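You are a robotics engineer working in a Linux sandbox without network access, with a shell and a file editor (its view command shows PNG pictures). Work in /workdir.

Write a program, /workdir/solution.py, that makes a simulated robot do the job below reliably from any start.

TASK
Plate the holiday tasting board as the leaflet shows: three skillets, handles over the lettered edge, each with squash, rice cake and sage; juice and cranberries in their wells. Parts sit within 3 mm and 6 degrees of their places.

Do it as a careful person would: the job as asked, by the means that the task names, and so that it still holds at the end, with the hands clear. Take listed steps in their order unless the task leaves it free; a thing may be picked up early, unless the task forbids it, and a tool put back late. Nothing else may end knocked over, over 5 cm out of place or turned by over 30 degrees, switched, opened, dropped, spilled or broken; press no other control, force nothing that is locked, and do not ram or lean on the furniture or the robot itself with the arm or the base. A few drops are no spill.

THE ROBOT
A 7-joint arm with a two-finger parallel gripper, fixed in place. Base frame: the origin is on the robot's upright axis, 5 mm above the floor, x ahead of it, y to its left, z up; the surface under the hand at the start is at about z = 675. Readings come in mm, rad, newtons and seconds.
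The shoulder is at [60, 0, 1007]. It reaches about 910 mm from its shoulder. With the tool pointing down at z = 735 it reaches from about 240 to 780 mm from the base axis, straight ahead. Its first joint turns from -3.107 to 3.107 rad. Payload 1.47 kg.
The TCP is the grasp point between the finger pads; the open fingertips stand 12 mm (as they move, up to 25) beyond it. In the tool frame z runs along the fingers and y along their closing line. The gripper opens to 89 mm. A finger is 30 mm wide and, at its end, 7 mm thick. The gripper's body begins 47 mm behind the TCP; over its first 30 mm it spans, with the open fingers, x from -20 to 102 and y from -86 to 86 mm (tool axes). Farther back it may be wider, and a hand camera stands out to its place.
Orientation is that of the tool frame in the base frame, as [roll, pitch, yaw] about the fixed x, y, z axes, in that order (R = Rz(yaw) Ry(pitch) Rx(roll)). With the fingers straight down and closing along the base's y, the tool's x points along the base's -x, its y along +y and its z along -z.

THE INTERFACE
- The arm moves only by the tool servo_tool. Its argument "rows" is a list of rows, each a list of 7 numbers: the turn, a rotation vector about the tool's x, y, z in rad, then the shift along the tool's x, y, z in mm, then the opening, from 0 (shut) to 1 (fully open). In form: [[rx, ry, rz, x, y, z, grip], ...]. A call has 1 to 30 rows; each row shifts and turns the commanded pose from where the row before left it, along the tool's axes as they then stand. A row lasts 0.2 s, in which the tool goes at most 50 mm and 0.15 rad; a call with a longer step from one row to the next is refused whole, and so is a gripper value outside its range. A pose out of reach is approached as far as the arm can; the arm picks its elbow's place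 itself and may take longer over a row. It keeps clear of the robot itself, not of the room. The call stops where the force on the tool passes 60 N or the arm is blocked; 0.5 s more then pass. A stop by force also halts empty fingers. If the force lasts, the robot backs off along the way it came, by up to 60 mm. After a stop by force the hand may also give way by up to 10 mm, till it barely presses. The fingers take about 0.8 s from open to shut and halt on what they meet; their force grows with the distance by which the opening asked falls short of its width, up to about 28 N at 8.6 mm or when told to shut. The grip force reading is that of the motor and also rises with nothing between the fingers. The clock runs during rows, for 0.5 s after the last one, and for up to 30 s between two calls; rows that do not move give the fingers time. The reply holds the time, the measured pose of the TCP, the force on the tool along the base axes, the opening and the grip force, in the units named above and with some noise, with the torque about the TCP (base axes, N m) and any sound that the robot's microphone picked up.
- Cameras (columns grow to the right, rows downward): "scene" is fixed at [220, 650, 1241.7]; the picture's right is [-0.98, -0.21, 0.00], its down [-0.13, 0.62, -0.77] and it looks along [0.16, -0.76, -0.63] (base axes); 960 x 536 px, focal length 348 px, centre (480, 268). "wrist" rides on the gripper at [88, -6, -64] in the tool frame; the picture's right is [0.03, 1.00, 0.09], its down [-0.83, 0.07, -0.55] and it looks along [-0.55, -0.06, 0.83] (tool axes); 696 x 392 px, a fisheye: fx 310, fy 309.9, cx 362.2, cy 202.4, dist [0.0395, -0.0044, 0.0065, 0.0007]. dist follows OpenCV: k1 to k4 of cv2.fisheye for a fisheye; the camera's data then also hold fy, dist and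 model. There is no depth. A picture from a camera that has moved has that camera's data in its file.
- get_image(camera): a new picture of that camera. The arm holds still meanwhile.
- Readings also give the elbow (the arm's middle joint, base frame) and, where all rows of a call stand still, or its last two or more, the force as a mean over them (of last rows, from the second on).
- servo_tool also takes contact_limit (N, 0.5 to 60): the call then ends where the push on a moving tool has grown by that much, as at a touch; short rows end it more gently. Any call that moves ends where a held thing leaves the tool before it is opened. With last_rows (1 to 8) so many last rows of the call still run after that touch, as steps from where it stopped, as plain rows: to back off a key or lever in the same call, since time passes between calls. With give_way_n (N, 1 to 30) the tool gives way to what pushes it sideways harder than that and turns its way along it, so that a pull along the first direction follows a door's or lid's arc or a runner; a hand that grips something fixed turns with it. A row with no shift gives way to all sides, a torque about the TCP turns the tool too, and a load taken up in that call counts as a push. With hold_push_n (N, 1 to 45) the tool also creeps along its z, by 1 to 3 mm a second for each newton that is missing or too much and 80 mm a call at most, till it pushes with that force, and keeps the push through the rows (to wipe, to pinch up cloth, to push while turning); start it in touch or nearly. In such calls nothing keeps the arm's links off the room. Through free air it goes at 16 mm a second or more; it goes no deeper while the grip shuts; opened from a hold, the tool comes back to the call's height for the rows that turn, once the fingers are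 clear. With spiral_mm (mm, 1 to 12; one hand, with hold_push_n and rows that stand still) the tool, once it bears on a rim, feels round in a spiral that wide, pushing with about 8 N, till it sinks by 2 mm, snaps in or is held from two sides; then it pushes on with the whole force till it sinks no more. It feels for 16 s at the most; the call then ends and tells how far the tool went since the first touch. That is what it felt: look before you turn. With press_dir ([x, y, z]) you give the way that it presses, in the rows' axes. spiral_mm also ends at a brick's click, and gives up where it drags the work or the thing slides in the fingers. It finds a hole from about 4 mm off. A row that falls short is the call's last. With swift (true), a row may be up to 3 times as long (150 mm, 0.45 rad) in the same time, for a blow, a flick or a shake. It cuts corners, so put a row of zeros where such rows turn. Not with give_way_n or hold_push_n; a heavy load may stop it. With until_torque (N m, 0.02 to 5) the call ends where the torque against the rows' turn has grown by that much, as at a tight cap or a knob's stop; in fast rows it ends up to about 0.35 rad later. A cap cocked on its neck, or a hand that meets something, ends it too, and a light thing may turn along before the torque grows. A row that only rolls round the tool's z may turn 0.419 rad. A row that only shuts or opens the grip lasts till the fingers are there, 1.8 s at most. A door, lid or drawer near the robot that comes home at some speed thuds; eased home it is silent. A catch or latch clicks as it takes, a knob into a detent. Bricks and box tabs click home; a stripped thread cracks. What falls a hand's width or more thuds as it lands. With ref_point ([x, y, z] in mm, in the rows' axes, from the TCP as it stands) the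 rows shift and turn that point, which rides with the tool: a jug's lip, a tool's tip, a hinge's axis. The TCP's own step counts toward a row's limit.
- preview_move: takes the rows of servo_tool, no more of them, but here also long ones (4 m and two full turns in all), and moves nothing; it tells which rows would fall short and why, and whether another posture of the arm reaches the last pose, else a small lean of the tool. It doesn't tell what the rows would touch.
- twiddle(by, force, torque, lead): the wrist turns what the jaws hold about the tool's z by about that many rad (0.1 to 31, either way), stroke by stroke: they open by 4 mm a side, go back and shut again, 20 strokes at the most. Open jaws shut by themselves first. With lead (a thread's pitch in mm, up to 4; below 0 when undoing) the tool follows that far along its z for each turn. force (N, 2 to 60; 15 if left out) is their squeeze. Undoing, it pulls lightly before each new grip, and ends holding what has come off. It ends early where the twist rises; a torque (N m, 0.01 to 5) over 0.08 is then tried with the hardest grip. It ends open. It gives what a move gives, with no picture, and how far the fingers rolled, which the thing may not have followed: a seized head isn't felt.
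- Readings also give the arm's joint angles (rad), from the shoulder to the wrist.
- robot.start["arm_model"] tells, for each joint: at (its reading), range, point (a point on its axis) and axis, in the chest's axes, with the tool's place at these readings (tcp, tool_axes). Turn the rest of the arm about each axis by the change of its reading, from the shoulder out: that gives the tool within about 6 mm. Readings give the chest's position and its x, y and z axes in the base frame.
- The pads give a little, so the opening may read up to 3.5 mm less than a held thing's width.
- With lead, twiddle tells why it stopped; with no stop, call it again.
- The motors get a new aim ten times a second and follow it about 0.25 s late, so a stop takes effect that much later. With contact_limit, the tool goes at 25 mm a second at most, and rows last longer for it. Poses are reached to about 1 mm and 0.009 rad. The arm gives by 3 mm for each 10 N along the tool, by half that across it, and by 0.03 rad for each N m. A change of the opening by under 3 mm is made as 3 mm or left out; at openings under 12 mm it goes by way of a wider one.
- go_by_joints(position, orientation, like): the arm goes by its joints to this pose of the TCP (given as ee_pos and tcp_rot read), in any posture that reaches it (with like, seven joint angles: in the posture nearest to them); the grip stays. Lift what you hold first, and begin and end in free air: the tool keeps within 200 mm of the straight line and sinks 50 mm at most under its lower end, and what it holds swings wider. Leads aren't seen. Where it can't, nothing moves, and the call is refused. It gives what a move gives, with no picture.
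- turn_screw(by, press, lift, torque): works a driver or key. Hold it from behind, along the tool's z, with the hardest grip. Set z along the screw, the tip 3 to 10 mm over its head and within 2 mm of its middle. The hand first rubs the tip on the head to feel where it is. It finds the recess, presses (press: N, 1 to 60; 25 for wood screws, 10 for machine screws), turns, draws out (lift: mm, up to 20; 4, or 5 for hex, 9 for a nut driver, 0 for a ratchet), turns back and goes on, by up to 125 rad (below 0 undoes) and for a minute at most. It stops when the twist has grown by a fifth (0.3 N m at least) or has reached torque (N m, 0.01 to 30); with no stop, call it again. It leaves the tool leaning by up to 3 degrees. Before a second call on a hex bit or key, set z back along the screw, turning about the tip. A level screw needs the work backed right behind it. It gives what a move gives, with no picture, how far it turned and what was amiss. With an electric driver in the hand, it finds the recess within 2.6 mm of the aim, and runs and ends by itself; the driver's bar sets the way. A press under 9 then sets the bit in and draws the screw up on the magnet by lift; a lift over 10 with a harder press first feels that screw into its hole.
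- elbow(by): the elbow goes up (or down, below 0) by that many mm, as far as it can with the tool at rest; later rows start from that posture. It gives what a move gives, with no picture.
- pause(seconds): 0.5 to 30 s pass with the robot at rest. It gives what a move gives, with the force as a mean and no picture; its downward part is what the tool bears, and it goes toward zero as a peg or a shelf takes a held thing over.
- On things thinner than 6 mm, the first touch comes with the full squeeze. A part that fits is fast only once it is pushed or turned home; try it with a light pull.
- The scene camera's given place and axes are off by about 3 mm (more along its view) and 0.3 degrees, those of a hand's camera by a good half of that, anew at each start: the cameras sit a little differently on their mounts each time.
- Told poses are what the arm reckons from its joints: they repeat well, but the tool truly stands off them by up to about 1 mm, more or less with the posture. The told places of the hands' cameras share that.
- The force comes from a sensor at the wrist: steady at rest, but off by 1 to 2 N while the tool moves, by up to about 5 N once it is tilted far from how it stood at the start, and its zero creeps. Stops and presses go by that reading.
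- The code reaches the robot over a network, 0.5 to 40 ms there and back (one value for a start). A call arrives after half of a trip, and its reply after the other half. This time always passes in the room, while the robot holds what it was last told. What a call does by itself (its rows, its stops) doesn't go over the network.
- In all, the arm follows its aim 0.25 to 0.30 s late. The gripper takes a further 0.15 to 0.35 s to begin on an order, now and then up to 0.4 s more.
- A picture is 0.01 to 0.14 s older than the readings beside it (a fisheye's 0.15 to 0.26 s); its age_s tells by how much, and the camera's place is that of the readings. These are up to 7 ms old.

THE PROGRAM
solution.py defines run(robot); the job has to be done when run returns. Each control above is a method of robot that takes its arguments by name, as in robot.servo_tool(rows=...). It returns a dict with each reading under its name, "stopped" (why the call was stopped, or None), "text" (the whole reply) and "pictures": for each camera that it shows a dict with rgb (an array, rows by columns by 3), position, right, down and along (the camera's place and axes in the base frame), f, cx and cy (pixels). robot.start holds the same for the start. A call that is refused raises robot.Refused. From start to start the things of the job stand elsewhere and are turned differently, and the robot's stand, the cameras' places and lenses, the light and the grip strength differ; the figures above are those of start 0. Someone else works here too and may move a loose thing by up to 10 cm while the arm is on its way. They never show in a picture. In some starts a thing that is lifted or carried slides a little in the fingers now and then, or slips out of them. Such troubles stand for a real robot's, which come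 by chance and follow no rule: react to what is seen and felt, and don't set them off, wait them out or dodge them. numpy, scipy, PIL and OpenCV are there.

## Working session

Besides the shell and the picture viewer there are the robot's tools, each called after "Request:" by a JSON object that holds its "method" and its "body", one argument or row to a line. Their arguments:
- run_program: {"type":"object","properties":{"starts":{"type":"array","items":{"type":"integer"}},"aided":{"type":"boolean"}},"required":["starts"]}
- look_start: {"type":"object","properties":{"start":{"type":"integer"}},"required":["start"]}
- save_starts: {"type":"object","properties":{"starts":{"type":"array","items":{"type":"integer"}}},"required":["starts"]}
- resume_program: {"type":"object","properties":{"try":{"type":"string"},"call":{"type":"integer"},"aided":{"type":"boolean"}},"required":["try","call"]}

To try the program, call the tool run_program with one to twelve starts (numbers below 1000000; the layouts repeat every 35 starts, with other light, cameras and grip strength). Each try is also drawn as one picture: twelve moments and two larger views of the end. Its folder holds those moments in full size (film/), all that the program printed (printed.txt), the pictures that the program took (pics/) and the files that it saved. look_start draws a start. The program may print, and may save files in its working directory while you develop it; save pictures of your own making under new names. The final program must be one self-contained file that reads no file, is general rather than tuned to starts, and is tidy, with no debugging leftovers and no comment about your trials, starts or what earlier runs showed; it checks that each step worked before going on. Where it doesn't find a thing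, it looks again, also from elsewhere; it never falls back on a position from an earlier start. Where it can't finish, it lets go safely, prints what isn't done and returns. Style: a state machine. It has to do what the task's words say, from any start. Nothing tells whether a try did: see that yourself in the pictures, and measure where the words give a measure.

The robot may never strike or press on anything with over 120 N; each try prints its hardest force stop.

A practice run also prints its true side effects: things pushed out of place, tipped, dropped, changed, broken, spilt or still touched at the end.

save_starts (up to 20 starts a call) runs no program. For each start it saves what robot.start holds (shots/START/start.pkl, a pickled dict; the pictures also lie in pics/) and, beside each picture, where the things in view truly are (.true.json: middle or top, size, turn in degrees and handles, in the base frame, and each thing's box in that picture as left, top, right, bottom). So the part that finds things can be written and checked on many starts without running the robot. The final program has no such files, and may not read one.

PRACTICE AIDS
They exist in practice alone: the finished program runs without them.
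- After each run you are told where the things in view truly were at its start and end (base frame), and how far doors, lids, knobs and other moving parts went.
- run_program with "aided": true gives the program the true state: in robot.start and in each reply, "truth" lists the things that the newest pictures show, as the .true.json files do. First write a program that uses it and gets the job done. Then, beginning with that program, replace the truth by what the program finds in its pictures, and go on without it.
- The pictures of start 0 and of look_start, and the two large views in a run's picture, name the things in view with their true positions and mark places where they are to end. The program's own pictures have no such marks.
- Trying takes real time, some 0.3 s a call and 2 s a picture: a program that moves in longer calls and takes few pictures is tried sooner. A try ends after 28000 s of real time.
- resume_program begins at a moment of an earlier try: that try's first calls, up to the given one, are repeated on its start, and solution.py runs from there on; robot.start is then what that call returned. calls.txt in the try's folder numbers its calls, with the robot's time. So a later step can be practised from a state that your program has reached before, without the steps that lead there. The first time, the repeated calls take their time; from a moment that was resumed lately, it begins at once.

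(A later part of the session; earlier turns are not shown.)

Request:
{"method": "run_program", "body": {
  "starts": [5,7],
  "aided": true
}}

```text
start 5: the program ran to its end; ended at 442 s after 363 calls; force stops 0; side effects: none; picture: runs/011_start5/film.png
truly, at the start (base frame, mm): tasting board middle [531.0, -6.0, 811.0], turned 84.0 degrees; mini skillet middle [279.0, -263.0, 811.0], turned -6.0 degrees; small juice bottle middle [309.0, -60.0, 846.0], turned -72.0 degrees; squash slice middle [465.0, 341.0, 811.0], turned -42.0 degrees; rice cake middle [485.0, 415.0, 813.0], turned -124.0 degrees; sage tip middle [537.0, 495.0, 813.0], turned -72.0 degrees; mini skillet middle [390.0, -297.0, 811.0], turned -23.0 degrees; small juice bottle middle [427.0, -427.0, 846.0], turned -27.0 degrees; squash slice middle [546.0, 305.0, 811.0], turned 43.0 degrees; rice cake middle [566.0, 389.0, 813.0], turned -144.0 degrees; sage tip middle [618.0, 463.0, 813.0], turned -64.0 degrees; mini skillet middle [519.0, -307.0, 811.0], turned -10.0 degrees; small juice bottle middle [394.0, -536.0, 846.0], turned 167.0 degrees; squash slice middle [621.0, 257.0, 811.0], turned 68.0 degrees; rice cake middle [660.0, 330.0, 813.0], turned -57.0 degrees; sage tip middle [700.0, 431.0, 813.0], turned -56.0 degrees
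truly, at the end (base frame, mm): tasting board middle [531.0, -6.0, 811.0], turned 84.0 degrees; mini skillet middle [574.0, -126.0, 826.0], turned 84.0 degrees; small juice bottle middle [469.0, 0.0, 861.0], turned -66.0 degrees; squash slice middle [551.0, -124.0, 827.0], turned -52.0 degrees; rice cake middle [552.0, -123.0, 847.0], turned -126.0 degrees; sage tip middle [552.0, -124.0, 868.0], turned -96.0 degrees; mini skillet middle [586.0, -11.0, 826.0], turned 84.0 degrees; small juice bottle middle [462.0, -68.0, 861.0], turned -22.0 degrees; squash slice middle [562.0, -9.0, 827.0], turned 38.0 degrees; rice cake middle [562.0, -9.0, 847.0], turned -159.0 degrees; sage tip middle [562.0, -9.0, 868.0], turned -96.0 degrees; mini skillet middle [600.0, 102.0, 826.0], turned 84.0 degrees; small juice bottle middle [453.0, -137.0, 861.0], turned 170.0 degrees; squash slice middle [574.0, 104.0, 827.0], turned 69.0 degrees; rice cake middle [575.0, 105.0, 847.0], turned -66.0 degrees; sage tip middle [576.0, 104.0, 868.0], turned -96.0 degrees
.  ] True [-0.5 -0.2  0. ] w/s 48.3 2.0 3.9 | [ 0.1 -0.5 -0.4] [ 0.6 -0.3 -0.7] [-0.4  0.5 -0. ] [-0.4  0.2  3.2] True => [ 0.3  0.4 -0.8]  0
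squash 2 r 617 cost 0.0 [-0.03  0.    0.  ] True [0.5 0.2 0.3] w/s 47.9 2.1 3.7 | [0.2 0.4 0.1] [ 0.4  0.3 -0.5] [ 0.1 -0.3  1.1] [0.7 0.6 2.5] True => [-1.2  0.3 -0.8]  0
rice cake 0 r 594 cost 0.1 [-0.84  0.    0.  ] True [-0.6 -0.4  0.2] w/s 37.2 0.7 2.5 | [-0.8 -0.3  0.6] [-0.7 -0.6  0.7] [ 0.1  0.5 -0.3] [ 0.7  0.5 -0.2] False => [ 0.9 -1.5 -0.5]  0
rice cake 1 r 638 cost 0.1 [-0.29  0.    0.  ] True [ 0.6  0.3 -0.3] w/s 36.2 0.1 2.5 | [-0.6 -0.1  1. ] [0.1 0.  0.4] [0.1 0.  0.6] [ 0.5 -0.1 -0.1] False => [ 0.3  0.4 -0.5]  0
rice cake 2 r 684 cost 0.6 [-0.19  0.12 -0.  ] True [-0.1 -0.2 -0.3] w/s 33.7 1.7 10.8    LIFT STOP stopped in row 2: the held thing left the tool; the commanded pose is now the measured one

   SLID [ 114.1 -208.    63.9] 9 0 41.6 0.0 [660. 330. 802.]
rice cake 2 r 684 cost 0.6 [-0.19  0.12 -0.  ] True [ 0.7 -0.5  0.3] w/s 37.2 1.6 3.2 | [-0.3 -0.1  0.3] [ 0.1  0.  -0.2] [0.2 0.  0.1] [ 0.2  0.1 -0.6] False => [-0.1 -0.6 -0.5]  0
sage 0 r 687 cost 1.2 [-1.28  0.    0.  ] True [-0.4  0.3  0.4] w/s 10.3 2.6 2.6 | [-0.9  0.  -1.5] [-1.  -0.2 -1.5] [0.4 0.2 0.6] [ 0.3 -0.2 -0.6] False => [-0.1 -1.6 -0.2] 0 0
sage 1 r 724 cost 2.9 [-1.03  0.36  0.  ] True [0.3 0.5 0. ] w/s 10.3 2.1 9.0 | [ 0.4  0.2 -0.7] [ 0.9  0.6 -0.3] [ 0.1 -0.7 -0.2] [-0.8  0.1 -1.5] False => [ 0.3  0.4 -0.2] 0 0
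sage 2 r 770 cost 4.7 [-0.79  0.48 -0.  ] True [-0.7  0.   0.4] w/s 10.3 2.3 8.6 | [-0.3 -0.4 -0.1] [-0.4 -0.2  0.5] [-0.3 -0.3 -0.5] [ 0.6 -0.5 -0.3] False => [-1.  -1.7 -0.2] 0 0
juice bottle 0 r 256 cost 0.8 [0.03 0.   0.  ] True [-0.3  0.1  0.4] w/s 19.1 0 16.5 | [0.1 0.  0.5] [0.2 0.2 0.1] [-0.4 -0.5 -0.1] [ 0.1 -0.4  0.4] False => [-0.5 -0.5 -0.4]  0
juice bottle 1 r 563 cost 0.1 [0.39 0.   0.  ] True [-0.6 -0.9 -0.5] w/s 19.1 0 19.8 | [-0.7  0.1 -1. ] [-0.4  0.  -0.8] [-0.2  0.1  0.2] [ 0.3 -0.2 -0.3] False => [ 0.3 -0.7 -0.4]  0
juice bottle 2 r 632 cost 0.1 [0. 0. 0.] True [ 0.4 -0.2  0.3] w/s 19.1 0 16.4    LIFT STOP stopped in row 5: the held thing left the tool; the commanded pose is now the measured one

   SLID [272.7 295.5  32.6] -7 0 12.8 0.1 [ 395. -535.  799.]
juice bottle 2 r 631 cost 0.1 [0.52 0.   0.  ] True [-0.1  0.6 -0.4] w/s 19.5 0 16.8 
   SLID [ 0.4 -0.7  3.5] -4 1 21.6 16.4 [ 454. -137.  827.]
| [-0.2  0.2 -0.3] [ 0.1 -0.1  0. ] [ 0.1 -0.1 -0.4] [0.8 0.2 2.6] False => [-0.1  1.  -0.4]  0

start 7: the program ran to its end; ended at 409 s after 336 calls; force stops 0; side effects: none; picture: runs/011_start7/film.png
truly, at the start (base frame, mm): tasting board middle [580.0, -120.0, 761.0], turned -88.0 degrees; mini skillet middle [513.0, -589.0, 761.0], turned -2.0 degrees; small juice bottle middle [517.0, -470.0, 790.0], turned 74.0 degrees; squash slice middle [523.0, 141.0, 762.0], turned -77.0 degrees; rice cake middle [516.0, 225.0, 764.0], turned 47.0 degrees; sage tip middle [536.0, 298.0, 764.0], turned -49.0 degrees; mini skillet middle [382.0, -227.0, 761.0], turned -15.0 degrees; small juice bottle middle [700.0, -443.0, 790.0], turned -38.0 degrees; squash slice middle [605.0, 160.0, 762.0], turned 173.0 degrees;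 rice cake middle [598.0, 240.0, 764.0], turned 118.0 degrees; sage tip middle [613.0, 300.0, 764.0], turned -41.0 degrees; mini skillet middle [535.0, -377.0, 761.0], turned -109.0 degrees; small juice bottle middle [406.0, -504.0, 790.0], turned 180.0 degrees; squash slice middle [707.0, 150.0, 762.0], turned 133.0 degrees; rice cake middle [662.0, 224.0, 764.0], turned 102.0 degrees; sage tip middle [690.0, 302.0, 764.0], turned -33.0 degrees
truly, at the end (base frame, mm): tasting board middle [580.0, -120.0, 761.0], turned -88.0 degrees; mini skillet middle [520.0, -10.0, 774.0], turned -88.0 degrees; small juice bottle middle [641.0, -118.0, 802.0], turned 77.0 degrees; squash slice middle [545.0, -9.0, 775.0], turned -87.0 degrees; rice cake middle [546.0, -10.0, 791.0], turned 47.0 degrees; sage tip middle [546.0, -10.0, 808.0], turned -88.0 degrees; mini skillet middle [525.0, -122.0, 774.0], turned -88.0 degrees; small juice bottle middle [640.0, -51.0, 802.0], turned -28.0 degrees; squash slice middle [549.0, -121.0, 775.0], turned 167.0 degrees; rice cake middle [549.0, -121.0, 791.0], turned 106.0 degrees; sage tip middle [550.0, -122.0, 808.0], turned -88.0 degrees; mini skillet middle [529.0, -234.0, 774.0], turned -86.0 degrees; small juice bottle middle [636.0, 17.0, 802.0], turned -179.0 degrees; squash slice middle [553.0, -233.0, 775.0], turned 122.0 degrees; rice cake middle [554.0, -232.0, 791.0], turned 92.0 degrees; sage tip middle [554.0, -232.0, 808.0], turned -88.0 degrees
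 24.6 | [-0.  -0.  -0.5] [-0.2  0.1 -0. ] [-0.2 -0.   0.1] [-0.3 -0.1  2. ] False => [ 0.1 -0.6  0.4] 0 0
   reset [1.487, -0.326, -1.66, 2.107, -0.386, 1.04, -0.005]
skillet 2 r 564 cost 0.1 [0.37 0.   0.  ] True [0.  0.1 0. ] w/s 17.6 0 22.3 | [-0.4 -0.   0.2] [-0.6 -0.  -0.4] [0.8 0.4 0.5] [-0.   0.2  4.1] False => [-0.2 -0.5  0.4] 2 0
squash 0 r 484 cost 0.0 [-0.07  0.    0.  ] True [ 0.  -0.1 -0.5] w/s 48.3 3.5 3.5 | [ 0.4  0.1 -0.6] [ 0.8 -0.3 -0.5] [-0.6  0.4  0.5] [-0.5  0.6  2.5] True => [-0.6 -0.5 -0.2]  0
squash 1 r 568 cost 0.1 [-0.15  0.    0.  ] True [0.3 0.1 0.4] w/s 48.3 3.2 3.2 | [-0.2  0.4 -0. ] [0.4 0.4 0.1] [-0.5 -0.1 -0. ] [-0.2 -0.1  2.2] True => [-0.1 -0.4 -0.2]  0
squash 2 r 664 cost 0.1 [-0.26  0.    0.  ] True [-0.5 -0.1  0.1] w/s 47.9 1.9 2.5 | [ 0.6 -0.5 -0.4] [ 0.6 -0.6 -0.6] [0.4 0.6 0.6] [-0.7 -0.   2.8] True => [ 0.4 -0.3 -0.2]  0
rice cake 0 r 508 cost 0.0 [-0.42  0.    0.  ] True [ 0.2 -0.3 -0.8] w/s 36.9 1.4 2.2 | [ 0.6 -0.1  0.7] [ 0.6 -0.  -0.8] [ 0.4 -0.2  0.3] [ 0.4 -0.   0.2] False => [0.4 0.5 0.5]  0
rice cake 1 r 589 cost 0.1 [-0.19  0.    0.  ] True [ 0.5 -0.1 -0.2] w/s 36.9 1.0 2.4 | [ 0.2 -0.3 -0.5] [-0.2 -0.1 -1.1] [-0.1 -0.   0.3] [-0.1 -0.3  0.2] False => [-0.1 -0.4  0.5]  0
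rice cake 2 r 642 cost 0.1 [-0.41  0.    0.  ] True [ 0.7 -0.6 -0.7] w/s 36.9 1.1 1.7 | [-0.8 -0.1 -0.9] [-0.6 -0.   0.1] [ 0.4  0.7 -0.2] [ 0.7  0.7 -0.5] False => [-0.5  0.7  0.5]  0
sage 0 r 562 cost 0.2 [-0.63  0.    0.  ] True [0.1 0.4 0.6] w/s 10.2 3.2 3.2 | [ 0.7  0.2 -0.6] [ 0.5 -0.1 -1. ] [ 0.5 -0.2  0.2] [0.8 0.1 0.5] False => [ 0.4  0.5 -0.2] 0 0
sage 1 r 629 cost 0.2 [-0.43  0.    0.  ] True [-0.1 -0.1  0.2] w/s 10.2 2.3 5.3 | [ 0.5 -0.   0.9] [ 0.2 -0.1  0.9] [ 0.2 -0.1 -0.4] [ 0.3  0.3 -0.2] False => [ 1.   0.6 -0.2] 0 0
sage 2 r 698 cost 0.8 [-0.24  0.12 -0.  ] True [ 0.3  0.6 -0.1] w/s 10.2 2.3 12.9 | [ 1.  -0.4  0.1] [-0.2  0.   0.1] [0.9 0.3 0.3] [ 0.6  0.1 -0.4] False => [-0.5  0.7 -0.2] 0 0
juice bottle 0 r 656 cost 0.1 [0.52 0.   0.  ] True [ 0.5  0.  -0.1] w/s 19.0 0 26.7 | [0.2 0.6 0.3] [ 0.3  0.3 -0.5] [-0.6 -0.   0.7] [ 0.1 -0.4  0. ] True => [0.1 0.1 0.4]  0
juice bottle 1 r 776 cost 3.1 [0.2  0.45 0.  ] True [-0.3  0.4 -0.3] w/s 19.4 0 23.9 | [-0.5  0.3 -0.3] [ 0.  -0.1 -0.8] [0.5 0.3 0.6] [ 0.9  0.1 -0.2] False => [0.2 1.4 0.4]  0
juice bottle 2 r 611 cost 0.1 [0.45 0.   0.  ] True [ 0.7 -0.3 -0.5] w/s 19.4 0 22.2 | [-0.1  0.6 -0.9] [ 0.1 -0.6 -0.8] [-0.1  0.4 -0.1] [ 0.4  0.6 -0.6] True => [-0.9 -0.2  0.4]  0
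```

```bash
cd /workdir && ls -la . src dev runs | head -120
```

```text
.:
total 68
drwxr-xr-x  8 agent agent  4096 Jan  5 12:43 .
drwxr-xr-x 22 root  root   4096 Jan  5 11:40 ..
drwxr-xr-x  2 agent agent  4096 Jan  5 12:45 dev
drwxr-xr-x  2 agent agent  4096 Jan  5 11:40 pics
drwxr-xr-x 14 agent agent  4096 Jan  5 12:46 runs
drwxr-xr-x 27 agent agent  4096 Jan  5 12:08 shots
-rw-r--r--  1 agent agent 31238 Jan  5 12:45 solution.py
drwxr-xr-x  2 agent agent  4096 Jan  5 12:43 src
drwxr-xr-x  3 agent agent  4096 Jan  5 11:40 start0

dev:
total 36
drwxr-xr-x 2 agent agent 4096 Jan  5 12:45 .
drwxr-xr-x 8 agent agent 4096 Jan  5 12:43 ..
-rw-r--r-- 1 agent agent 6906 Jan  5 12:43 aided_job.py
-rw-r--r-- 1 agent agent 2659 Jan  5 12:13 base.py
-rw-r--r-- 1 agent agent 1600 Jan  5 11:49 cam.py
-rw-r--r-- 1 agent agent 3180 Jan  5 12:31 geom1.py
-rw-r--r-- 1 agent agent 1409 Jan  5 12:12 geom2.py
-rw-r--r-- 1 agent agent 1207 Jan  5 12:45 plantest.py

runs:
total 56
drwxr-xr-x 14 agent agent 4096 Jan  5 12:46 .
drwxr-xr-x  8 agent agent 4096 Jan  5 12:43 ..
drwxr-xr-x  4 agent agent 4096 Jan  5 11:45 002_start0
drwxr-xr-x  3 agent agent 4096 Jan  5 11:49 003_start4
drwxr-xr-x  4 agent agent 4096 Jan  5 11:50 004_start0
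drwxr-xr-x  4 agent agent 4096 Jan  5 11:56 005_start0
drwxr-xr-x  4 agent agent 4096 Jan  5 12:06 006_start0
drwxr-xr-x  4 agent agent 4096 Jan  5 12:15 008_start0
drwxr-xr-x  4 agent agent 4096 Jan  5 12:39 009_start0
drwxr-xr-x  4 agent agent 4096 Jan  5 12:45 010_start1
drwxr-xr-x  4 agent agent 4096 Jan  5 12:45 010_start5
drwxr-xr-x  4 agent agent 4096 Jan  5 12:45 010_start7
drwxr-xr-x  4 agent agent 4096 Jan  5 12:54 011_start5
drwxr-xr-x  4 agent agent 4096 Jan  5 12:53 011_start7

src:
total 40
drwxr-xr-x 2 agent agent 4096 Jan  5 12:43 .
drwxr-xr-x 8 agent agent 4096 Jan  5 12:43 ..
-rw-r--r-- 1 agent agent 8384 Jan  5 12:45 a_core.py
-rw-r--r-- 1 agent agent 6015 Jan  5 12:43 b_things.py
-rw-r--r-- 1 agent agent 9933 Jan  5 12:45 d_plan.py
```

```bash
cd /workdir && cat src/a_core.py src/b_things.py
```

```text
"""Plates the holiday tasting board as its leaflet shows.

The hand's camera finds the table, the board and the parts. A state machine then takes the parts
in the leaflet's order (skillets, squash, rice cakes, sage, then pot and bottles), and for each
one looks, grips, carries, sets down and measures the result. Lengths are in mm, angles in rad.
"""
from dataclasses import dataclass, field
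from enum import Enum, auto
from functools import cached_property, lru_cache

import cv2
import numpy as np
from scipy import ndimage
from scipy.optimize import least_squares
from scipy.spatial.transform import Rotation

# ---------------------------------------------------------------------------------- geometry

UP = np.array([0.0, 0.0, 1.0])
DOWNWARD = np.diag([1.0, -1.0, -1.0])
SHOULDER = np.array([60.0, 0.0, 1007.0])


def wrap(angle, period=2 * np.pi):
    return (angle + period / 2) % period - period / 2


def norm(vector):
    return np.linalg.norm(vector, axis=-1)


def heading(angle):
    return np.stack([np.cos(angle), np.sin(angle), np.zeros_like(angle)], axis=-1)


def about(axis, angle):
    return Rotation.from_euler(axis, angle).as_matrix()


def azimuth(point):
    return np.arctan2(point[1] - SHOULDER[1], point[0] - SHOULDER[0])


def span(point):
    """Level distance from the shoulder."""
    return norm((point - SHOULDER)[:2])


def polar(distance, angle, z):
    return SHOULDER * [1, 1, 0] + distance * heading(angle) + z * UP


class Pose:
    """A rigid placement: position p and rotation matrix R."""

    def __init__(self, p=(0.0, 0.0, 0.0), R=None):
        self.p = np.array(p, float)
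        self.R = np.eye(3) if R is None else R

    def __matmul__(self, other):
        if isinstance(other, Pose):
            return Pose(self.p + self.R @ other.p, self.R @ other.R)
        return self.p + np.asarray(other) @ self.R.T

    def inverse(self):
        return Pose(-self.p @ self.R, self.R.T)

    def shifted(self, step):
        return Pose(self.p + step, self.R)

    def at_height(self, z):
        return Pose([self.p[0], self.p[1], z], self.R)

    @property
    def yaw(self):
        return np.arctan2(self.R[1, 0], self.R[0, 0])

    @property
    def tilt(self):
        """Angle between the z axis and straight up."""
        return np.arccos(np.clip(self.R[2, 2], -1, 1))


def upright(point, yaw=0.0):
    return Pose(point, about("z", yaw))


def tool_pose(point, yaw, pitch=0.0, roll=0.0):
    """Fingers down, camera on the side of yaw; pitch swings the fingers to that side."""
    return Pose(point, DOWNWARD @ about("ZYX", [-yaw, pitch, roll]))


def tool_angles(pose):
    """Yaw (counted from the arm's own direction, as the last joint does), pitch and roll."""
    yaw, pitch, roll = Rotation.from_matrix(DOWNWARD @ pose.R).as_euler("ZYX")
    return np.array([wrap(-yaw - azimuth(pose.p)), pitch, roll])


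# --------------------------------------------------------------------------------------- arm

UPPER_ARM, FOREARM, WRIST_OFFSET, TOOL_LENGTH = 297.7, 351.2, 76.0, 247.0
FULL_OPENING = 89.0
WRIST_REACH = 640.0


class Setback(Exception):
    """A step did not work out."""


def tip_length(opening):
    """How far the fingertips stand beyond the TCP: they swing on links of 55 mm."""
    return np.sqrt(55.0 ** 2 - ((opening - 18.3) / 2) ** 2) - 29.7


def wrist_centre(pose):
    """The wrist's centre, from the shoulder, with the wrist's offset turned outward."""
    axis = pose.R[:, 2]
    flange = pose.p - TOOL_LENGTH * axis - SHOULDER
    across = flange - (flange @ axis) * axis
    return flange - WRIST_OFFSET * across / max(norm(across), 1.0)


def spare_reach(pose):
    return WRIST_REACH - norm(wrist_centre(pose))


def elbow_up_joints(pose):
    """Rough joint angles that reach the pose with the elbow straight up."""
    wrist = wrist_centre(pose)
    d = np.clip(norm(wrist), 140.0, WRIST_REACH)
    lift = np.arccos((UPPER_ARM ** 2 + d ** 2 - FOREARM ** 2) / (2 * UPPER_ARM * d))
    bend = np.arccos((d ** 2 - UPPER_ARM ** 2 - FOREARM ** 2) / (2 * UPPER_ARM * FOREARM))
    shoulder = np.arctan2(norm(wrist[:2]), wrist[2]) - lift - 0.177
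    elbow = bend + 0.4
    base = np.arctan2(wrist[1], wrist[0])
    lean = np.arcsin(pose.R[:, 2] @ heading(base))
    return [base, shoulder, 0.0, elbow, 0.0, np.pi - shoulder - elbow - lean, wrap(base - pose.yaw)]


class Arm:
    """Moves the tool through poses of the base frame and keeps the latest readings."""

    def __init__(self, robot):
        self.robot = robot
        self.read(robot.start)
        self.aim = self.pose
        self.asked_opening = FULL_OPENING

    def read(self, reply):
        self.pose = Pose(reply["ee_pos"], about("xyz", reply["tcp_rot"]))
        self.opening = reply["opening"]
        self.squeeze = reply["finger_force"]
        self.force = np.array(reply["ft_force"])
        self.joints = reply["joint angles"]
        self.stopped = reply["stopped"]

    def rows(self, poses):
        grip = min(1.0, max(0.0, self.asked_opening / FULL_OPENING))
        steps = [a.inverse() @ b for a, b in zip([self.aim] + poses, poses)]
        return [[float(v) for v in (*Rotation.from_matrix(s.R).as_rotvec(), *s.p, grip)]
                for s in steps]

    def divide(self, waypoints, step):
        poses = []
        for a, b in zip([self.aim] + waypoints, waypoints):
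            turn = Rotation.from_matrix(a.R.T @ b.R).as_rotvec()
            count = max(1, int(np.ceil(max(norm(b.p - a.p) / step, norm(turn) / 0.148))))
            poses += [Pose(a.p + t * (b.p - a.p), a.R @ Rotation.from_rotvec(t * turn).as_matrix())
                      for t in np.arange(1, count + 1) / count]
        return poses

    def move(self, waypoints, step=48.0, settle=0, touch=None):
        """Goes through the waypoints by rows of at most step; False if it was stopped."""
        poses = self.divide(waypoints, step)
        poses += poses[-1:] * settle
        guard = {} if touch is None else {"contact_limit": touch}
        for first in range(0, len(poses), 30):
            batch = poses[first:first + 30]
            self.read(self.robot.servo_tool(rows=self.rows(batch), **guard))
            miss = batch[-1].inverse() @ self.pose
            if self.stopped or norm(miss.p) > 5 or Rotation.from_matrix(miss.R).magnitude() > 0.04:
                self.aim = self.aim_after_stop([self.aim] + batch)
                return False
            self.aim = batch[-1]
        if settle:
            self.ease_aim()
        return True

    def aim_after_stop(self, poses):
        """A stop leaves the commanded pose on the rows' line, level with the tool."""
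        a, b = poses[0], poses[-1]
        way = b.p - a.p
        if np.abs(a.R - b.R).max() > 0.02 or norm(way) < 0.5:
            return self.pose
        point = a.p + way * ((self.pose.p - a.p) @ way) / (way @ way)
        return Pose(point, b.R) if norm(point - self.pose.p) < 2 else self.pose

    def ease_aim(self):
        """Keeps the record of the commanded pose from drifting away from the measured one."""
        miss = self.aim.inverse() @ self.pose
        self.aim = self.aim @ Pose(0.25 * miss.p, (Rotation.from_matrix(miss.R) ** 0.25).as_matrix())

    def can_reach(self, waypoints):
        kept = np.unique(np.linspace(0, len(waypoints) - 1, 30).round().astype(int))
        try:
            reply = self.robot.preview_move(rows=self.rows([waypoints[i] for i in kept]))
        except self.robot.Refused:
            return False
        return "row" not in str(reply.get("would fall short", ""))

    def set_opening(self, opening):
        self.asked_opening = min(opening, FULL_OPENING)
        self.read(self.robot.servo_tool(rows=[[0.0] * 6 + self.rows([self.aim])[0][6:]]))

    def raise_elbow(self, pose):
        """Goes by the joints to the pose, in the posture that leaves the joints most room."""
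        angles = Rotation.from_matrix(pose.R).as_euler("xyz")
        try:
            self.read(self.robot.go_by_joints(position=pose.p.tolist(), orientation=angles.tolist(),
                                              like=[float(q) for q in elbow_up_joints(pose)]))
        except self.robot.Refused:
            return False
        self.aim = self.pose if self.stopped else pose
        return not self.stopped

    @property
    def twisted(self):
        return abs(self.joints[2]) > 1.3 or abs(self.joints[4]) > 2.0


# ------------------------------------------------------------------------------------ things
# Proportions for a board of 320 x 180 x 22. The real width and height factors are measured.
# A part's frame stands in the middle of its foot; a skillet's handle lies along -y, as does the
# board's lettered edge; the sage's long leaves lie along x.

BOARD_HALF = (160.0, 90.0)
BOARD_THICKNESS = 22.0
TRAY_FLOOR, TRAY_RIM = 3.3, 11.2
LEAFLET_HALF_WIDTH, LEAFLET_DEPTH, LEAFLET_HEIGHT = 208.0, 146.0, 235.0

# x, y and radius of the board's wells
SKILLET_WELLS = [(-102.0, -28.0, 34.7), (0.0, -28.0, 34.7), (102.0, -28.0, 34.7)]
BOTTLE_WELLS = [(0.0, 55.7, 17.6), (-61.3, 55.7, 17.6), (-122.6, 55.7, 17.6)]
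POT_WELLS = [(97.5, 53.8, 24.3)]
WELLS = SKILLET_WELLS + BOTTLE_WELLS + POT_WELLS


@dataclass(frozen=True, eq=False)
class Kind:
    name: str
    profile: tuple       # (radius, height) of the outline, from the foot up
    wells: list          # where the parts of this kind belong
    seat: float          # height of the foot over the board's top when it is in place
    period: float = 0.0  # the turn after which it looks the same again; 0 if round
    soft: bool = False

    @property
    def radius(self):
        return max(r for r, _ in self.profile)

    @property
    def height(self):
        return self.profile[-1][1]


SKILLET = Kind("skillet", ((33.3, 0), (33.6, 8), (42.0, 21), (41.6, 22)), SKILLET_WELLS, -8.0,
               period=2 * np.pi)
SQUASH = Kind("squash", ((22.5, 0), (24.3, 3), (24.3, 13), (22.5, 16)), SKILLET_WELLS, -4.0,
              soft=True)
RICE = Kind("rice cake", ((19.0, 0), (20.0, 2), (20.0, 18), (19.0, 20)), SKILLET_WELLS, 12.0,
            soft=True)
SAGE = Kind("sage", ((24.0, 0), (24.0, 6), (7.5, 8), (7.5, 20)), SKILLET_WELLS, 31.5,
            period=np.pi, soft=True)
POT = Kind("cranberry pot", ((20.5, 0), (24.0, 29), (25.5, 30), (25.5, 35)), POT_WELLS, -6.3)
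BOTTLE = Kind("juice bottle", ((15.5, 0), (16.7, 2), (16.7, 55), (14.5, 63), (8.7, 73), (9.2, 74),
                               (9.2, 86)), BOTTLE_WELLS, -8.0)
KINDS = [SKILLET, SQUASH, RICE, SAGE, POT, BOTTLE]
STANDS_ON = {SQUASH: SKILLET, RICE: SQUASH, SAGE: RICE}


@dataclass(eq=False)
class Part:
    kind: Kind
    pose: Pose
    well: int = None      # which of its kind's wells it has been given
    placed: bool = False
    tries: int = 0
    failed_grasps: list = field(default_factory=list)


class World:
    """What is known of the table and the things on it."""

    def __init__(self):
        self.table = None    # height of its top
        self.board = None    # pose of the middle of its top
        self.leaflet = None  # pose of the middle of its lower edge, x to the rear
        self.wide = 1.0
        self.tall = 1.0
        self.parts = []

    @property
    def scale(self):
        return np.array([self.wide, self.wide, self.tall])

    def of_kind(self, kind):
        return [part for part in self.parts if part.kind is kind]

    def place(self, kind, well):
        x, y, _ = kind.wells[well]
        return self.board @ Pose(self.scale * [x, y, kind.seat])

    def middle(self, kind, pose):
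        return pose @ (self.scale * [0, -22 if kind is SKILLET else 0, kind.height / 2])

    def move_board(self, pose):
        """The board was seen at this pose; what is in place on it went along."""
        shift = pose @ self.board.inverse()
        for part in self.parts:
            if part.placed:
                part.pose = shift @ part.pose
        self.board = pose

    def obstacles(self, without=None):
        """Upright blocks with rounded corners: x, y, yaw, half sizes, rounding, top."""
        blocks = [(0, 0, 0, 5000, 5000, 0, self.table)]

        def add(pose, x, y, half_x, half_y, rounding, top):
            at = pose @ (self.scale * [x, y, top])
            blocks.append((at[0], at[1], pose.yaw, half_x * self.wide, half_y * self.wide,
                           rounding * self.wide, at[2]))

        if self.board is not None:
            add(self.board, 0, 0, *BOARD_HALF, 0, 0)
        if self.leaflet is not None:
            for t in np.arange(12) / 12:
                front = t * LEAFLET_DEPTH
                add(self.leaflet, (front + 170) / 2, 0, (170 - front) / 2, LEAFLET_HALF_WIDTH + 5, 3,
                    (t + 1 / 12) * LEAFLET_HEIGHT)
        for part in self.parts:
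            if part is without:
                continue
            if part.pose.tilt > 0.3:
                for radius, z in part.kind.profile:
                    at = part.pose @ (self.scale * [0, 0, z])
                    radius *= self.wide
                    blocks.append((at[0], at[1], 0, 5, 5, radius, at[2] + radius))
                continue
            for radius, z in part.kind.profile[1:]:
                add(part.pose, 0, 0, 0, 0, radius, z)
            if part.kind is SKILLET:
                add(part.pose, 0, -60, 0, 18, 8.5, 22)
        return Obstacles(np.array(blocks, float))


class Obstacles:
    def __init__(self, blocks):
        self.blocks = blocks

    def gaps(self, points):
        """Level distance from each point to each block near them, and its height over the block."""
        middle = points[:, :2].mean(axis=0)
        extent = norm(points[:, :2] - middle).max() + 40
        b = self.blocks
        b = b[norm(b[:, :2] - middle) < extent + norm(b[:, 3:5]) + b[:, 5]]
        dx, dy = points[:, :1] - b[:, 0], points[:, 1:2] - b[:, 1]
        cos, sin = np.cos(b[:, 2]), np.sin(b[:, 2])
        u = np.maximum(np.abs(cos * dx + sin * dy) - b[:, 3], 0)
        v = np.maximum(np.abs(cos * dy - sin * dx) - b[:, 4], 0)
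        return np.hypot(u, v) - b[:, 5], points[:, 2:] - b[:, 6]

    def clearance(self, points):
        aside, above = self.gaps(points)
        return np.where(aside > 0, np.maximum(aside, above), above).min()

    def lift_needed(self, points, margin_aside, margin_above):
        aside, above = self.gaps(points)
        return (margin_above - above)[aside < margin_aside].max()
```

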